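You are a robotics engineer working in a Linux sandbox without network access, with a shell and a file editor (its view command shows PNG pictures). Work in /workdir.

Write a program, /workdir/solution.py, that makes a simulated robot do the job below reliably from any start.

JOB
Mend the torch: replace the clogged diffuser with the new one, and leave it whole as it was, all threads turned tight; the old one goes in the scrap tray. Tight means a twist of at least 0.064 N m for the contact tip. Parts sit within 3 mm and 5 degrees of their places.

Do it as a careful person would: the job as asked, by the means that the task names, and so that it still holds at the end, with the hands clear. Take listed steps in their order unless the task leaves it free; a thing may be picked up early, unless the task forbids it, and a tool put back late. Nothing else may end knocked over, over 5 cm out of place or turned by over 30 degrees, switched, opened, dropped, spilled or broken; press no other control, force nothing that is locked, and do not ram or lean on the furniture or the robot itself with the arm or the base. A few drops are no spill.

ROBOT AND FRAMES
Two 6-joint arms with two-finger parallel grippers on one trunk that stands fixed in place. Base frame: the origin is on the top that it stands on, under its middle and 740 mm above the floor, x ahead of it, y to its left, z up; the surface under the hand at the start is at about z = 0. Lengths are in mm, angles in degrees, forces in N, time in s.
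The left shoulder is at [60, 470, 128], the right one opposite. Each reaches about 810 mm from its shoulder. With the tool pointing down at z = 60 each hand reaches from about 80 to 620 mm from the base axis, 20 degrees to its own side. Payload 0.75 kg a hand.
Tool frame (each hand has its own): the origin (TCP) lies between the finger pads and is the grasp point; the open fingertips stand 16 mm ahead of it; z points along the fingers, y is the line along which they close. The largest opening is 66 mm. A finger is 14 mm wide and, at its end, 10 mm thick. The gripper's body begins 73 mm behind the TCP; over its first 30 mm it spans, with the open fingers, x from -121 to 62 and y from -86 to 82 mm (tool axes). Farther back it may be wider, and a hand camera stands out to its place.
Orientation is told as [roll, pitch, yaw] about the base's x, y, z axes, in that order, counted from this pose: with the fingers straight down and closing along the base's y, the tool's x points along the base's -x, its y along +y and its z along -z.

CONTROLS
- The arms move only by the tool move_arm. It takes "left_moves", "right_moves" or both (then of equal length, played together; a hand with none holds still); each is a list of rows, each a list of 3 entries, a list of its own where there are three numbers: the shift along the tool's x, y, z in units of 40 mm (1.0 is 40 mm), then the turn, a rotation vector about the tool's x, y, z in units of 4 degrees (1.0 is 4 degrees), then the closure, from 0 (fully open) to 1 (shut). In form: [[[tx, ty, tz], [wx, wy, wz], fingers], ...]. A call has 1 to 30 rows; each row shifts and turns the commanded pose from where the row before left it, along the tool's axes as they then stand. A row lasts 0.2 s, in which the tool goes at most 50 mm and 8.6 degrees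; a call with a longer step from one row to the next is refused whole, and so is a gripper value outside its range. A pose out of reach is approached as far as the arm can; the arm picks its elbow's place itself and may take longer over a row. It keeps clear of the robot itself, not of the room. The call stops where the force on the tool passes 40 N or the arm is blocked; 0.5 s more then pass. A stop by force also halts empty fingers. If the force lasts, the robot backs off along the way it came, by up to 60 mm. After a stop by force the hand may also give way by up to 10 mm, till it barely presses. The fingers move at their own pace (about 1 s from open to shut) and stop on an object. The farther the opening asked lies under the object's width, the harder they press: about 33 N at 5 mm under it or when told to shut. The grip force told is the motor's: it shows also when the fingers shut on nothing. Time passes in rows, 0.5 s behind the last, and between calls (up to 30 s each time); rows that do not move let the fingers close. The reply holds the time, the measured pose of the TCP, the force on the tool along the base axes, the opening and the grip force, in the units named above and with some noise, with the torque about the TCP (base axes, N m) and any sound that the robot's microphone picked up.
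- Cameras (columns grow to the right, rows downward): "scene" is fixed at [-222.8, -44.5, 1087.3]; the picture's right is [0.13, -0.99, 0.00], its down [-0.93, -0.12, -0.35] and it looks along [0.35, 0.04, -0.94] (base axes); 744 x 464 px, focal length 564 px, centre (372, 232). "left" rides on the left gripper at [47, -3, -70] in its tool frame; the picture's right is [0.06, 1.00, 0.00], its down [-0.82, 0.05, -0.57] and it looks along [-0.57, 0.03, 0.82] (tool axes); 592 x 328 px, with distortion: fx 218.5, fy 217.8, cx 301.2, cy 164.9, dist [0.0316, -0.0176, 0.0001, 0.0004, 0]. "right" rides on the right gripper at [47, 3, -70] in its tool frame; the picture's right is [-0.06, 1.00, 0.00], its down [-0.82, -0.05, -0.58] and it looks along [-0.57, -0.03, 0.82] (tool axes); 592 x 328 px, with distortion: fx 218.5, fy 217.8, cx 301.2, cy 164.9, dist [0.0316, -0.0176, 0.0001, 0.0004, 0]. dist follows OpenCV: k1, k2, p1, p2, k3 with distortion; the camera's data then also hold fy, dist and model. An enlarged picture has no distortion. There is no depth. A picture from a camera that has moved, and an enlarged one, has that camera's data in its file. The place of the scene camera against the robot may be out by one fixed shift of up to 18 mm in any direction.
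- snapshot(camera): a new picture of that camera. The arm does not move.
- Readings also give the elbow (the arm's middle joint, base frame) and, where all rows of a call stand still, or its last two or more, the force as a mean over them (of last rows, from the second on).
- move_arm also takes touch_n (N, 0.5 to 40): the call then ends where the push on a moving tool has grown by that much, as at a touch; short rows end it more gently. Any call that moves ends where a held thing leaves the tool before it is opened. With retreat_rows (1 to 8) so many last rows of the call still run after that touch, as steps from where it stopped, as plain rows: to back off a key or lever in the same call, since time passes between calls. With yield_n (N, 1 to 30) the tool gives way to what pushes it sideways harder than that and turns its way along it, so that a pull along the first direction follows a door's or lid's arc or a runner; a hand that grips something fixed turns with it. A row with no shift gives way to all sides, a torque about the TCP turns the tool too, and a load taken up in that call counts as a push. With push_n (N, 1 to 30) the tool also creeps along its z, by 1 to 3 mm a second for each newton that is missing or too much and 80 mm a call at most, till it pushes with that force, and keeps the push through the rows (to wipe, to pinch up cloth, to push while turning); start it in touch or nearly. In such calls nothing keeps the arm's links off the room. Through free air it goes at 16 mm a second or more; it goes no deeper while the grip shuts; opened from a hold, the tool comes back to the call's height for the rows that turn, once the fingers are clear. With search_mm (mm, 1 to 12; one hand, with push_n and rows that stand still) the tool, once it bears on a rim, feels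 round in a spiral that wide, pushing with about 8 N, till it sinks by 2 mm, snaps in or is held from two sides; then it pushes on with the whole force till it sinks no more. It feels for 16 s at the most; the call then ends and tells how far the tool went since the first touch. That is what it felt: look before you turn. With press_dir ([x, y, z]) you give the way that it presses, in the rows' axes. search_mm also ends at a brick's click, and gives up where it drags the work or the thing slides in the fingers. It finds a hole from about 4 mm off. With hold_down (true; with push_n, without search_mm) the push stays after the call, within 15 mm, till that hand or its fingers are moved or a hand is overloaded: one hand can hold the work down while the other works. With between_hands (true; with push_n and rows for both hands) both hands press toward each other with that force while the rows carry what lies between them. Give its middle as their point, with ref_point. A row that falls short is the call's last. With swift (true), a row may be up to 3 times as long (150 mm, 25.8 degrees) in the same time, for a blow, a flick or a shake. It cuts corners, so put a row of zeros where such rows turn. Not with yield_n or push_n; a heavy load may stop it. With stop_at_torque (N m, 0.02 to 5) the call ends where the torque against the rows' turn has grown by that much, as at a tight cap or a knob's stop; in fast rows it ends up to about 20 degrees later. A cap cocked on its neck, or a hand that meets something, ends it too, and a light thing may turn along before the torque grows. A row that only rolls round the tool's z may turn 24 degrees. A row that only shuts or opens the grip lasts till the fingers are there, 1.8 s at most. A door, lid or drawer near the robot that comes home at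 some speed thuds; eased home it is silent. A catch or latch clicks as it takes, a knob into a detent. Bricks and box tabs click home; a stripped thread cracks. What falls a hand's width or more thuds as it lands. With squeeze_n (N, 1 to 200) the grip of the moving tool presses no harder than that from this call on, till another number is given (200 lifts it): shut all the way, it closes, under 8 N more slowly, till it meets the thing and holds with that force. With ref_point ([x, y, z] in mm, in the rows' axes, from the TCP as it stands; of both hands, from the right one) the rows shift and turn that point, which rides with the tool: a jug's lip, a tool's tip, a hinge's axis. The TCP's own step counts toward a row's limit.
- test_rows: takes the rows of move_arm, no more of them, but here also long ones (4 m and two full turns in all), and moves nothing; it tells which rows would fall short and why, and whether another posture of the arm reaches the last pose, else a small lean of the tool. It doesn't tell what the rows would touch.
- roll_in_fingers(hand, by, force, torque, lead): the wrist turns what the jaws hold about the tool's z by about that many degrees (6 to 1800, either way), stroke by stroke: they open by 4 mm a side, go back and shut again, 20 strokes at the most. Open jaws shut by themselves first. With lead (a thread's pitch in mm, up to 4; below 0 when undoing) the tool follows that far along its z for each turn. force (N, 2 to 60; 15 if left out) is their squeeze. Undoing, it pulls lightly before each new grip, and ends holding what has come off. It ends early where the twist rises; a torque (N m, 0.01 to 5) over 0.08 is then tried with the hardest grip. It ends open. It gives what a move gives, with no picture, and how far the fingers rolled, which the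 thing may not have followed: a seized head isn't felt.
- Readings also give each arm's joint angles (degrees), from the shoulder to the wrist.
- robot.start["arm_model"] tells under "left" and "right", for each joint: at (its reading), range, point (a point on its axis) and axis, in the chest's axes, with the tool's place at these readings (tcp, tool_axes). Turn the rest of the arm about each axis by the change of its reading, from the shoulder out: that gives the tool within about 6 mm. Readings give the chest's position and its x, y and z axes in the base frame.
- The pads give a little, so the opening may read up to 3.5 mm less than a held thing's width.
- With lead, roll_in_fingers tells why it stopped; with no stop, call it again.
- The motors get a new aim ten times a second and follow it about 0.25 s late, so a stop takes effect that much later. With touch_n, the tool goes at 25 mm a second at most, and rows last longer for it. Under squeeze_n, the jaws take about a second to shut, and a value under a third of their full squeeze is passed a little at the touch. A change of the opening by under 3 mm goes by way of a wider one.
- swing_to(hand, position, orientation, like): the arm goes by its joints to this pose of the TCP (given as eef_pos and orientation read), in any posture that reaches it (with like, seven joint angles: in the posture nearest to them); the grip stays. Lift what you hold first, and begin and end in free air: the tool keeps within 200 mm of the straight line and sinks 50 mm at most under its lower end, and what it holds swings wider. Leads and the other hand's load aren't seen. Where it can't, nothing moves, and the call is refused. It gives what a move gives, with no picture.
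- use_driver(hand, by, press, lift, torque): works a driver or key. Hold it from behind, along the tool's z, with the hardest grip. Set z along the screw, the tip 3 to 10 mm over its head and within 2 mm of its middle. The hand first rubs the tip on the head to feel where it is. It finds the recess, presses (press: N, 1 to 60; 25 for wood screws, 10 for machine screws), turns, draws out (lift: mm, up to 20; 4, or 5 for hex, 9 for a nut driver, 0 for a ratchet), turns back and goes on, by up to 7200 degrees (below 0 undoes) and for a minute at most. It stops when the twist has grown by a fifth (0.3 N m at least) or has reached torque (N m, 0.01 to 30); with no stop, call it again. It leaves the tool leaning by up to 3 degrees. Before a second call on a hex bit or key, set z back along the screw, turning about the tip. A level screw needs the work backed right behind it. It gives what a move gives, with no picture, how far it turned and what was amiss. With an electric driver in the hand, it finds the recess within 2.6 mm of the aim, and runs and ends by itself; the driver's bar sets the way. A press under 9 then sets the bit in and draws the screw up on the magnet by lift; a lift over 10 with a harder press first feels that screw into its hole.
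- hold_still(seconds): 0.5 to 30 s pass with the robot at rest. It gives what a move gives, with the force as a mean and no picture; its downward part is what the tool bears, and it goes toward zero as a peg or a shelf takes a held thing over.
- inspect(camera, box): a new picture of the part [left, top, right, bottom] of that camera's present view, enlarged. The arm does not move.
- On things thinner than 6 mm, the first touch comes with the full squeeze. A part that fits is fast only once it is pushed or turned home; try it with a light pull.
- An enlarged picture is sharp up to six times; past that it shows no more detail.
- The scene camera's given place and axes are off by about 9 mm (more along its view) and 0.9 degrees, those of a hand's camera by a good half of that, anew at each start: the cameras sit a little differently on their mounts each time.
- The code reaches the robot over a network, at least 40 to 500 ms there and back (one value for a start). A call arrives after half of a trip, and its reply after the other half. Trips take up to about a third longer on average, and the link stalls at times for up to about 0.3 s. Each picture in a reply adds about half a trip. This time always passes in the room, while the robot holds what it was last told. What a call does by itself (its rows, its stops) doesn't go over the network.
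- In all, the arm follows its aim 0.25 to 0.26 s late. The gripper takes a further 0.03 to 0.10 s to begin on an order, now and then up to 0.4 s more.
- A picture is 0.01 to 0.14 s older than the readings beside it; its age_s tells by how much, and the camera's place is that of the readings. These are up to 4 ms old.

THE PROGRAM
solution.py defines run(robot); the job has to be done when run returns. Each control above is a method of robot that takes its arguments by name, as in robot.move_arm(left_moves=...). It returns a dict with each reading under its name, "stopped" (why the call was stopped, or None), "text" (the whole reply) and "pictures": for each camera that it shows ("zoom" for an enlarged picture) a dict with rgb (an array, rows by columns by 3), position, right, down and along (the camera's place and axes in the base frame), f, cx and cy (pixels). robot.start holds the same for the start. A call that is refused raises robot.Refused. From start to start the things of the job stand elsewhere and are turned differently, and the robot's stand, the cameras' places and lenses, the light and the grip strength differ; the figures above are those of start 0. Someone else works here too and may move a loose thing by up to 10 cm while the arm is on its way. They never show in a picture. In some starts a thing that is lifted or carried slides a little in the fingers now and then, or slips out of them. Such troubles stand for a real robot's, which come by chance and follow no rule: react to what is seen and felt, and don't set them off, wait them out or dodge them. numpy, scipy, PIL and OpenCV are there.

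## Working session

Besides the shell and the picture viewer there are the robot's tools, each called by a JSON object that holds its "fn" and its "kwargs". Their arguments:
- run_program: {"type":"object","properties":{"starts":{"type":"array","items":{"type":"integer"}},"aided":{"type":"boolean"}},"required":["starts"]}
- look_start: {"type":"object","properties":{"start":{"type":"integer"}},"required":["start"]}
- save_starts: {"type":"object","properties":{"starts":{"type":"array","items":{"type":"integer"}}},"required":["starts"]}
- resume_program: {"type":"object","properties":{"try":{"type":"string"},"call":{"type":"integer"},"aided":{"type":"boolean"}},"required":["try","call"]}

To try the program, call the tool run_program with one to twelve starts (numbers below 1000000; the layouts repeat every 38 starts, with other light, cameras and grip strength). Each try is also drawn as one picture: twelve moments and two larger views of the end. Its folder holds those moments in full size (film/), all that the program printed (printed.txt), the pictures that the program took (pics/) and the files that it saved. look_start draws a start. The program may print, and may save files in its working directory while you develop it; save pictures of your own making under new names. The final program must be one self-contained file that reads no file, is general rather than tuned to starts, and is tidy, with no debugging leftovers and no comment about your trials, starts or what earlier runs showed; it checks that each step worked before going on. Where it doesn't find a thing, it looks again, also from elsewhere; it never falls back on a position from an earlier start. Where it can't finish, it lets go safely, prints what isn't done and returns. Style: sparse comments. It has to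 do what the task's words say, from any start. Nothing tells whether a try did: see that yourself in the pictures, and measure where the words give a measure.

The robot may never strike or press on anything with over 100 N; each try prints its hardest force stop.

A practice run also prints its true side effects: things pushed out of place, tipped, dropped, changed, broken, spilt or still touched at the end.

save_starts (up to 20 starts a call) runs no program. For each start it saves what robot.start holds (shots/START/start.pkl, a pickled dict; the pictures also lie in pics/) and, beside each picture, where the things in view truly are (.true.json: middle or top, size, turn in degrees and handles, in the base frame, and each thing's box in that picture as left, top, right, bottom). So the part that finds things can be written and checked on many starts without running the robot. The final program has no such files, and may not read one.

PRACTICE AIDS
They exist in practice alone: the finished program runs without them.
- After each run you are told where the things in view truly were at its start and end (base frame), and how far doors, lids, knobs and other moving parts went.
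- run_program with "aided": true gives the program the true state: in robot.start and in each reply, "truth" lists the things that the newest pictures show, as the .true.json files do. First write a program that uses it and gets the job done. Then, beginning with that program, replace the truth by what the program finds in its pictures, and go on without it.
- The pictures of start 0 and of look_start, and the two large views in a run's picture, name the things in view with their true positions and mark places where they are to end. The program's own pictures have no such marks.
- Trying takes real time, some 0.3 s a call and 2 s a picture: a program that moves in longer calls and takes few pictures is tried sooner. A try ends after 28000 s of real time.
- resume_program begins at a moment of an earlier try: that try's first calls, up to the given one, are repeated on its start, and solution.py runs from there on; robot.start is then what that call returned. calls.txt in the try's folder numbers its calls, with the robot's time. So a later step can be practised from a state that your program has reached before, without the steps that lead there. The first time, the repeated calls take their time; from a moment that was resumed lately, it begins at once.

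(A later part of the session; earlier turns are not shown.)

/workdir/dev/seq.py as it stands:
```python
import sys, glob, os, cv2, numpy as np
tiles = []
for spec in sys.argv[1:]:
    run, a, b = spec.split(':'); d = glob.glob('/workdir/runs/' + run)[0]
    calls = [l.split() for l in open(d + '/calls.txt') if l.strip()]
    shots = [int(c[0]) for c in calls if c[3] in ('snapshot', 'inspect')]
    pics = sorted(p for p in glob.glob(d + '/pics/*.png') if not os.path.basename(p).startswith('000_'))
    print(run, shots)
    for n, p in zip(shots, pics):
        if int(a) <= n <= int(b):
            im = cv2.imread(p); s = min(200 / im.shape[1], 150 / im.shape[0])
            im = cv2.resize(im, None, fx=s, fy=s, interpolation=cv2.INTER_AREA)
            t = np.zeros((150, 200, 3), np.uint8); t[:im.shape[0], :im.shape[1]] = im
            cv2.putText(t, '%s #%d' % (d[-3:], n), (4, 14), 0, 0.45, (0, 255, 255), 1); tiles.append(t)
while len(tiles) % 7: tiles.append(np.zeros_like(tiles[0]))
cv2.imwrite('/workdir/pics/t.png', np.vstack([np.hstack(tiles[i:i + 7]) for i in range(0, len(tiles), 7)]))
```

View /workdir/pics/t.png

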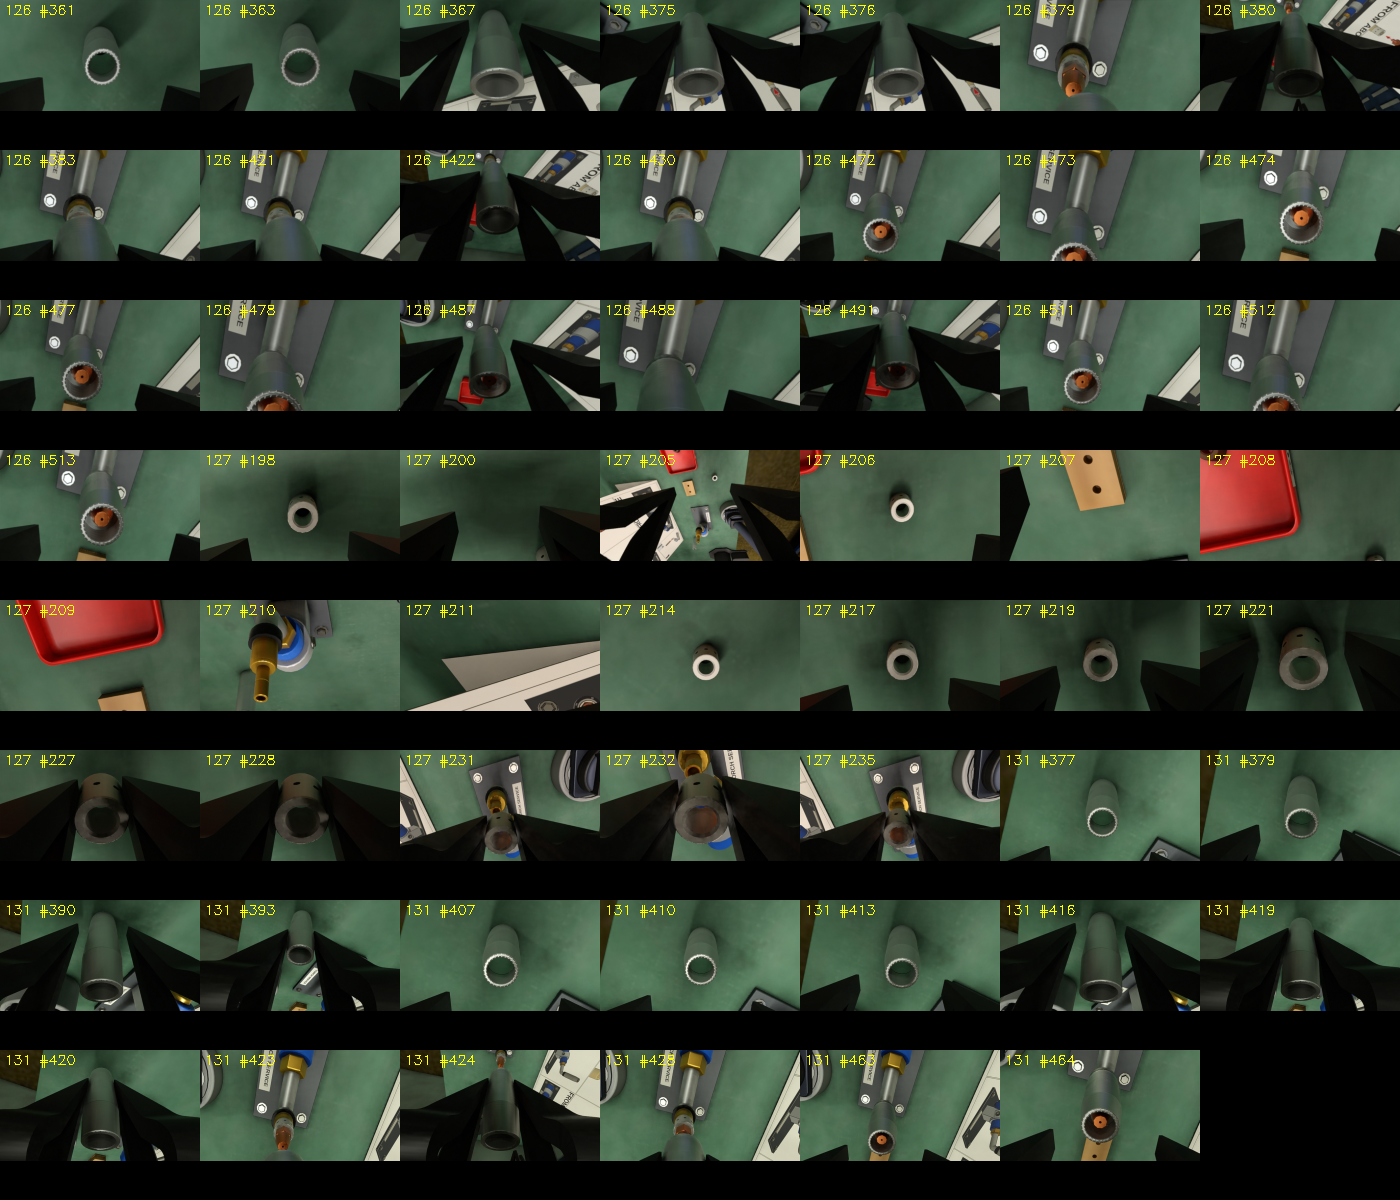

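```bash
cd /workdir; md5sum solution.py tmp/final_v1.py
```

```text
ce11e30b053ea58a9b5cf02a2bad9fe9  solution.py
ce11e30b053ea58a9b5cf02a2bad9fe9  tmp/final_v1.py
```

{"fn": "run_program", "kwargs": {"starts": [135,136,137,138,139,140,142,143,145,146,150,153]}}

```text
start 135: the program ran to its end; ended at 608 s after 431 calls; force stops 0; side effects: none; picture: runs/036_start135/film.png
truly, at the start (base frame, mm): new diffuser middle [99.0, -141.0, 11.0], turned -98.0 degrees; steel gas nozzle middle [145.0, -10.0, 163.0], turned -90.0 degrees; scrap tray top [165.0, -270.0, 4.0], turned -90.0 degrees; scrap tray middle [165.0, -270.0, 15.0], turned -90.0 degrees; tip block middle [165.0, -140.0, 8.0], turned -90.0 degrees; leaflet middle [374.0, -28.0, 133.0], turned -100.0 degrees
truly, at the end (base frame, mm): new diffuser middle [145.0, -10.0, 156.0], turned 179.0 degrees; contact tip middle [145.0, -10.0, 179.0], turned -82.0 degrees; steel gas nozzle middle [145.0, -11.0, 163.0], turned -92.0 degrees; scrap tray middle [165.0, -270.0, 15.0], turned -90.0 degrees; tip block middle [165.0, -140.0, 8.0], turned -90.0 degrees
The torch is mended.

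start 136: the program ran to its end; ended at 721 s after 524 calls; force stops 0; side effects: none; picture: runs/036_start136/film.png
truly, at the start (base frame, mm): new diffuser middle [158.0, 31.0, 11.0], turned -102.0 degrees; steel gas nozzle middle [55.0, -40.0, 163.0], turned 90.0 degrees; scrap tray top [35.0, 220.0, 4.0], turned 90.0 degrees; scrap tray middle [35.0, 220.0, 15.0], turned 90.0 degrees; tip block middle [35.0, 90.0, 8.0], turned 90.0 degrees
truly, at the end (base frame, mm): contact tip middle [55.0, -40.0, 179.0], turned 150.0 degrees; steel gas nozzle middle [55.0, -39.0, 163.0], turned 80.0 degrees; clogged diffuser middle [36.0, 220.0, 15.0], turned 130.0 degrees; scrap tray top [35.0, 220.0, 4.0], turned 90.0 degrees; scrap tray middle [35.0, 220.0, 15.0], turned 90.0 degrees; tip block middle [35.0, 90.0, 8.0], turned 90.0 degrees; leaflet middle [-187.0, -161.0, 133.0], turned 97.0 degrees
The torch is mended.

start 137: the program ran to its end; ended at 818 s after 562 calls; force stops 0; side effects: none; picture: runs/036_start137/film.png
truly, at the start (base frame, mm): new diffuser middle [189.0, 57.0, 11.0], turned 165.0 degrees; steel gas nozzle middle [55.0, 10.0, 163.0], turned 90.0 degrees; scrap tray top [35.0, 270.0, 4.0], turned 90.0 degrees; scrap tray middle [35.0, 270.0, 15.0], turned 90.0 degrees
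truly, at the end (base frame, mm): new diffuser middle [55.0, 10.0, 156.0], turned -153.0 degrees; contact tip middle [55.0, 10.0, 179.0], turned 110.0 degrees; steel gas nozzle middle [55.0, 11.0, 163.0], turned 90.0 degrees; clogged diffuser middle [29.0, 249.0, 15.0], turned 108.0 degrees; scrap tray top [35.0, 270.0, 4.0], turned 90.0 degrees; scrap tray middle [35.0, 270.0, 15.0], turned 90.0 degrees; tip block middle [35.0, 140.0, 8.0], turned 90.0 degrees; leaflet middle [-206.0, 27.0, 133.0], turned 75.0 degrees
The torch is mended.

start 138: the program ran to its end; ended at 758 s after 490 calls; force stops 0; side effects: none; picture: runs/036_start138/film.png
truly, at the start (base frame, mm): new diffuser middle [79.0, -231.0, 11.0], turned -155.0 degrees; steel gas nozzle middle [145.0, -10.0, 163.0], turned -90.0 degrees; scrap tray top [48.0, -122.0, 4.0], turned 179.0 degrees; leaflet middle [346.0, -74.0, 133.0], turned -97.0 degrees; tip block middle [165.0, -140.0, 8.0], turned -90.0 degrees
truly, at the end (base frame, mm): new diffuser middle [145.0, -10.0, 156.0], turned -160.0 degrees; contact tip middle [145.0, -10.0, 179.0], turned -81.0 degrees; steel gas nozzle middle [145.0, -11.0, 163.0], turned -82.0 degrees; clogged diffuser middle [53.0, -124.0, 15.0], turned -93.0 degrees; scrap tray top [48.0, -122.0, 4.0], turned 179.0 degrees; scrap tray middle [48.0, -122.0, 15.0], turned 179.0 degrees; tip block middle [165.0, -140.0, 8.0], turned -90.0 degrees; leaflet middle [346.0, -74.0, 133.0], turned -97.0 degrees
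The torch is mended.

start 139: the program ran to its end; ended at 600 s after 472 calls; force stops 0; side effects: none; picture: runs/036_start139/film.png
truly, at the start (base frame, mm): new diffuser middle [7.0, -141.0, 11.0], turned 46.0 degrees; steel gas nozzle middle [145.0, -10.0, 163.0], turned -90.0 degrees; scrap tray top [165.0, -270.0, 4.0], turned -90.0 degrees; scrap tray middle [165.0, -270.0, 15.0], turned -90.0 degrees; tip block middle [165.0, -140.0, 8.0], turned -90.0 degrees
truly, at the end (base frame, mm): new diffuser middle [145.0, -10.0, 156.0], turned 76.0 degrees; contact tip middle [145.0, -10.0, 179.0], turned -82.0 degrees; steel gas nozzle middle [145.0, -11.0, 163.0], turned -91.0 degrees; clogged diffuser middle [166.0, -273.0, 15.0], turned -138.0 degrees; scrap tray top [165.0, -270.0, 4.0], turned -90.0 degrees; scrap tray middle [165.0, -270.0, 15.0], turned -90.0 degrees; tip block middle [165.0, -140.0, 8.0], turned -90.0 degrees; leaflet middle [364.0, 13.0, 133.0], turned -85.0 degrees
The torch is mended.

start 140: the program ran to its end; ended at 732 s after 588 calls; force stops 0; side effects: none; picture: runs/036_start140/film.png
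truly, at the start (base frame, mm): new diffuser middle [156.0, 32.0, 11.0], turned 97.0 degrees; steel gas nozzle middle [55.0, 10.0, 163.0], turned 90.0 degrees; scrap tray top [173.0, 174.0, 4.0], turned 137.0 degrees; scrap tray middle [173.0, 174.0, 15.0], turned 137.0 degrees
truly, at the end (base frame, mm): new diffuser middle [55.0, 10.0, 156.0], turned 42.0 degrees; contact tip middle [55.0, 10.0, 179.0], turned 111.0 degrees; steel gas nozzle middle [54.0, 11.0, 163.0], turned -164.0 degrees; clogged diffuser middle [178.0, 175.0, 15.0], turned 106.0 degrees; scrap tray top [173.0, 174.0, 4.0], turned 137.0 degrees; scrap tray middle [173.0, 174.0, 15.0], turned 137.0 degrees; tip block middle [35.0, 140.0, 8.0], turned 90.0 degrees
The torch is mended.

start 142: the program ran to its end; ended at 551 s after 392 calls; force stops 0; side effects: none; picture: runs/036_start142/film.png
truly, at the start (base frame, mm): new diffuser middle [-1.0, -102.0, 11.0], turned -47.0 degrees; steel gas nozzle middle [145.0, -10.0, 163.0], turned -90.0 degrees; scrap tray top [165.0, -270.0, 4.0], turned -90.0 degrees; scrap tray middle [165.0, -270.0, 15.0], turned -90.0 degrees; tip block middle [165.0, -140.0, 8.0], turned -90.0 degrees; leaflet middle [441.0, -70.0, 133.0], turned -107.0 degrees
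truly, at the end (base frame, mm): new diffuser middle [145.0, -10.0, 156.0], turned -87.0 degrees; contact tip middle [145.0, -10.0, 179.0], turned -82.0 degrees; steel gas nozzle middle [145.0, -10.0, 163.0], turned -90.0 degrees; scrap tray middle [165.0, -270.0, 15.0], turned -90.0 degrees; tip block middle [165.0, -140.0, 8.0], turned -90.0 degrees
The torch is mended.

start 143: the program ran to its end; ended at 631 s after 478 calls; force stops 0; side effects: none; picture: runs/036_start143/film.png
truly, at the start (base frame, mm): new diffuser middle [244.0, 101.0, 11.0], turned 8.0 degrees; steel gas nozzle middle [105.0, -40.0, 163.0], turned 90.0 degrees; scrap tray top [85.0, 220.0, 4.0], turned 90.0 degrees; tip block middle [85.0, 90.0, 8.0], turned 90.0 degrees; scrap tray middle [85.0, 220.0, 15.0], turned 90.0 degrees
truly, at the end (base frame, mm): new diffuser middle [105.0, -40.0, 156.0], turned -13.0 degrees; contact tip middle [105.0, -40.0, 179.0], turned -166.0 degrees; steel gas nozzle middle [105.0, -39.0, 163.0], turned 95.0 degrees; clogged diffuser middle [83.0, 219.0, 15.0], turned 151.0 degrees; scrap tray top [85.0, 220.0, 4.0], turned 90.0 degrees; scrap tray middle [85.0, 220.0, 15.0], turned 90.0 degrees; tip block middle [85.0, 90.0, 8.0], turned 90.0 degrees; leaflet middle [-181.0, -69.0, 133.0], turned 95.0 degrees
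The torch is mended.

start 145: the program ran to its end; ended at 585 s after 424 calls; force stops 0; side effects: none; picture: runs/036_start145/film.png
truly, at the start (base frame, mm): new diffuser middle [225.0, 66.0, 11.0], turned -94.0 degrees; steel gas nozzle middle [145.0, -10.0, 163.0], turned -90.0 degrees; scrap tray top [165.0, -270.0, 4.0], turned -90.0 degrees; leaflet middle [396.0, -137.0, 133.0], turned -105.0 degrees; tip block middle [165.0, -140.0, 8.0], turned -90.0 degrees; scrap tray middle [165.0, -270.0, 15.0], turned -90.0 degrees
truly, at the end (base frame, mm): new diffuser middle [145.0, -10.0, 156.0], turned -177.0 degrees; contact tip middle [145.0, -10.0, 179.0], turned -81.0 degrees; steel gas nozzle middle [145.0, -10.0, 163.0], turned -93.0 degrees; clogged diffuser middle [167.0, -268.0, 15.0], turned -135.0 degrees; scrap tray top [165.0, -270.0, 4.0], turned -90.0 degrees; scrap tray middle [165.0, -270.0, 15.0], turned -90.0 degrees; tip block middle [165.0, -140.0, 8.0], turned -90.0 degrees; leaflet middle [396.0, -137.0, 133.0], turned -105.0 degrees
The torch is mended.

start 146: the program ran to its end; ended at 686 s after 536 calls; force stops 0; side effects: none; picture: runs/036_start146/film.png
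truly, at the start (base frame, mm): new diffuser middle [164.0, -27.0, 11.0], turned 49.0 degrees; steel gas nozzle middle [55.0, 10.0, 163.0], turned 90.0 degrees; scrap tray top [35.0, 270.0, 4.0], turned 90.0 degrees
truly, at the end (base frame, mm): contact tip middle [55.0, 10.0, 179.0], turned 95.0 degrees; steel gas nozzle middle [55.0, 10.0, 163.0], turned 90.0 degrees; clogged diffuser middle [37.0, 248.0, 15.0], turned 23.0 degrees; scrap tray top [35.0, 270.0, 4.0], turned 90.0 degrees; scrap tray middle [35.0, 270.0, 15.0], turned 90.0 degrees; tip block middle [35.0, 140.0, 8.0], turned 90.0 degrees; leaflet middle [-222.0, 62.0, 133.0], turned 71.0 degrees
The torch is mended.

start 150: the program ran to its end; ended at 711 s after 545 calls; force stops 0; side effects: none; picture: runs/036_start150/film.png
truly, at the start (base frame, mm): new diffuser middle [141.0, 12.0, 11.0], turned 99.0 degrees; steel gas nozzle middle [55.0, 10.0, 163.0], turned 90.0 degrees; scrap tray top [35.0, 270.0, 4.0], turned 90.0 degrees; scrap tray middle [35.0, 270.0, 15.0], turned 90.0 degrees; tip block middle [35.0, 140.0, 8.0], turned 90.0 degrees
truly, at the end (base frame, mm): contact tip middle [55.0, 10.0, 179.0], turned 109.0 degrees; steel gas nozzle middle [55.0, 10.0, 163.0], turned 91.0 degrees; clogged diffuser middle [39.0, 253.0, 15.0], turned 124.0 degrees; scrap tray top [35.0, 270.0, 4.0], turned 90.0 degrees; scrap tray middle [35.0, 270.0, 15.0], turned 90.0 degrees; tip block middle [35.0, 140.0, 8.0], turned 90.0 degrees; leaflet middle [-212.0, 32.0, 133.0], turned 79.0 degrees
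The torch is mended.

start 153: the program ran to its end; ended at 715 s after 480 calls; force stops 0; side effects: none; picture: runs/036_start153/film.png
truly, at the start (base frame, mm): steel gas nozzle middle [145.0, -10.0, 163.0], turned -90.0 degrees; scrap tray top [165.0, -270.0, 4.0], turned -90.0 degrees; leaflet middle [378.0, -52.0, 133.0], turned -84.0 degrees; scrap tray middle [165.0, -270.0, 15.0], turned -90.0 degrees; tip block middle [165.0, -140.0, 8.0], turned -90.0 degrees
truly, at the end (base frame, mm): new diffuser middle [145.0, -10.0, 156.0], turned 130.0 degrees; contact tip middle [145.0, -10.0, 179.0], turned -81.0 degrees; steel gas nozzle middle [145.0, -10.0, 163.0], turned -86.0 degrees; clogged diffuser middle [164.0, -248.0, 15.0], turned -106.0 degrees; scrap tray top [165.0, -270.0, 4.0], turned -90.0 degrees; scrap tray middle [165.0, -270.0, 15.0], turned -90.0 degrees; tip block middle [165.0, -140.0, 8.0], turned -90.0 degrees; leaflet middle [378.0, -52.0, 133.0], turned -84.0 degrees
The torch is mended.
```

```bash
cd /workdir; python3 dev/final_check.py 036; cp pics/t.png pics/t036.png
```

```text
start135 48 48 late snapshots [177] gaps [(71, 86), (297, 75)]
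start136 48 48 late snapshots [267] gaps [(75, 176), (362, 109)]
start137 48 48 late snapshots [270] gaps [(76, 169), (363, 130), (517, 41)]
start138 53 53 late snapshots [189] gaps [(71, 103), (285, 108), (441, 46)]
start139 48 48 late snapshots [218] gaps [(85, 117), (316, 91), (424, 45)]
start140 51 51 late snapshots [285] gaps [(96, 172), (404, 122), (545, 41)]
start142 48 48 late snapshots [171] gaps [(65, 92), (276, 61)]
start143 48 48 late snapshots [219] gaps [(72, 120), (326, 86), (434, 41)]
start145 48 48 late snapshots [179] gaps [(65, 96), (285, 69), (377, 44)]
start146 48 48 late snapshots [269] gaps [(81, 165), (372, 108)]
start150 48 48 late snapshots [264] gaps [(75, 173), (376, 110)]
start153 48 48 late snapshots [231] gaps [(74, 133), (336, 91)]
```

View /workdir/pics/t036.png

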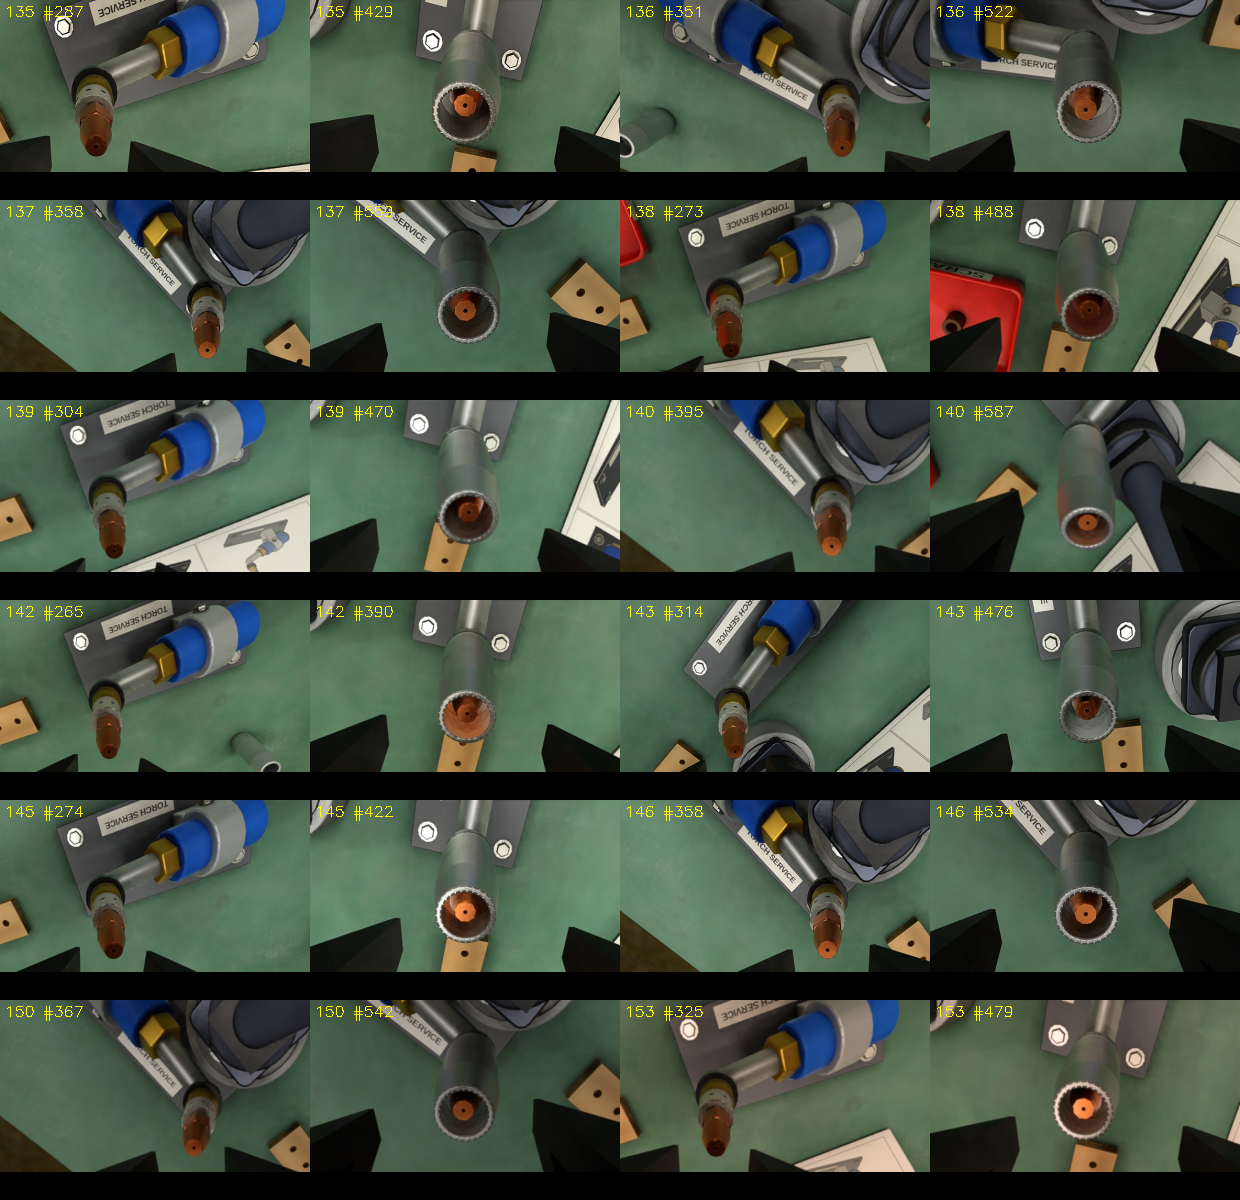

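```bash
cd /workdir; python3 dev/seq.py 036_start135:177:198 036_start142:171:192 036_start138:395:470 036_start140:30:80
```

```text
036_start135 [5, 6, 9, 12, 15, 19, 20, 23, 26, 29, 33, 39, 44, 47, 58, 63, 71, 157, 162, 171, 177, 190, 196, 199, 205, 208, 209, 212, 213, 223, 249, 250, 252, 258, 259, 263, 287, 297, 372, 374, 378, 381, 382, 385, 386, 389, 428, 429]
036_start142 [4, 5, 8, 11, 14, 18, 19, 22, 25, 28, 32, 38, 41, 44, 54, 58, 65, 157, 162, 166, 171, 183, 188, 190, 193, 197, 198, 201, 202, 205, 231, 232, 234, 238, 239, 242, 265, 276, 337, 339, 344, 347, 348, 351, 352, 355, 389, 390]
036_start138 [4, 5, 8, 11, 14, 18, 19, 22, 25, 28, 32, 38, 41, 44, 55, 60, 71, 174, 179, 184, 189, 201, 205, 208, 210, 215, 216, 219, 220, 222, 241, 242, 244, 249, 250, 254, 273, 285, 393, 395, 400, 403, 419, 422, 426, 428, 432, 433, 436, 437, 441, 487, 488]
036_start140 [3, 4, 7, 10, 13, 18, 19, 22, 25, 28, 33, 43, 56, 60, 72, 77, 96, 268, 274, 279, 285, 298, 303, 306, 310, 313, 314, 317, 318, 328, 336, 337, 341, 366, 367, 369, 375, 376, 381, 395, 404, 526, 529, 532, 535, 536, 539, 540, 545, 586, 587]
```

```bash
cd /workdir; python3 dev/seq.py 036_start135:177:191 036_start142:171:184 036_start138:400:432 036_start140:303:369 > /dev/null; cp pics/t.png pics/t036b.png; md5sum solution.py runs/036_start153/solution.py
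```

```text
ce11e30b053ea58a9b5cf02a2bad9fe9  solution.py
ce11e30b053ea58a9b5cf02a2bad9fe9  runs/036_start153/solution.py
```

View /workdir/pics/t036b.png

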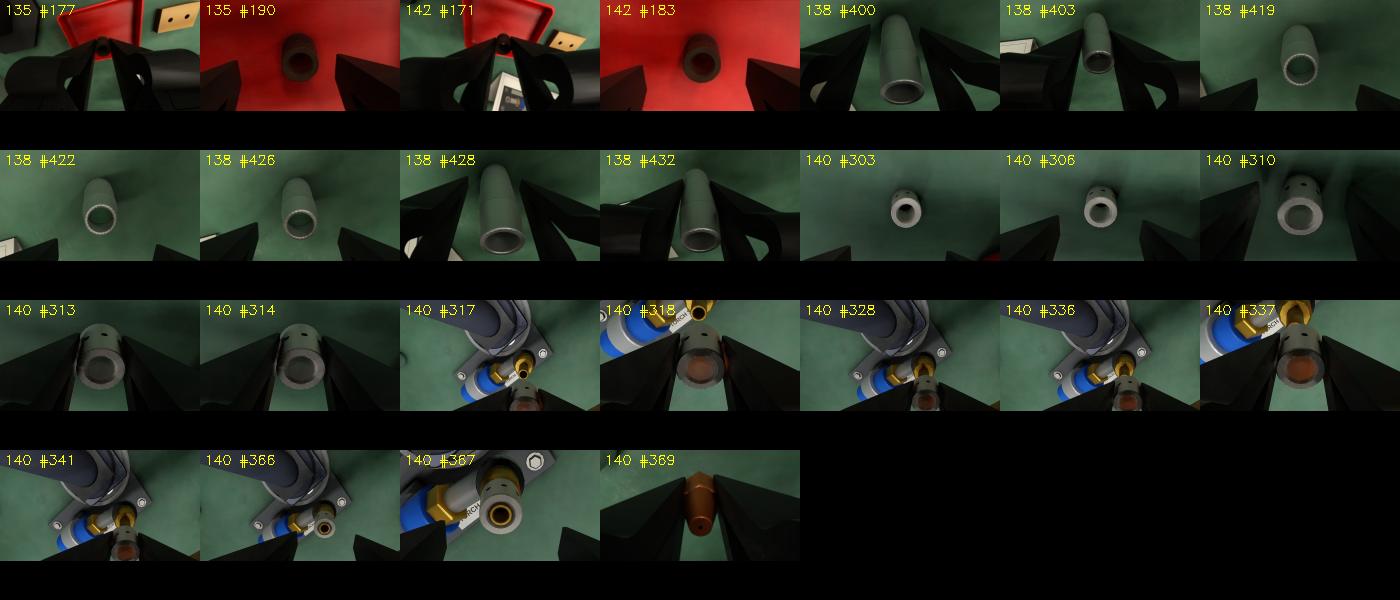

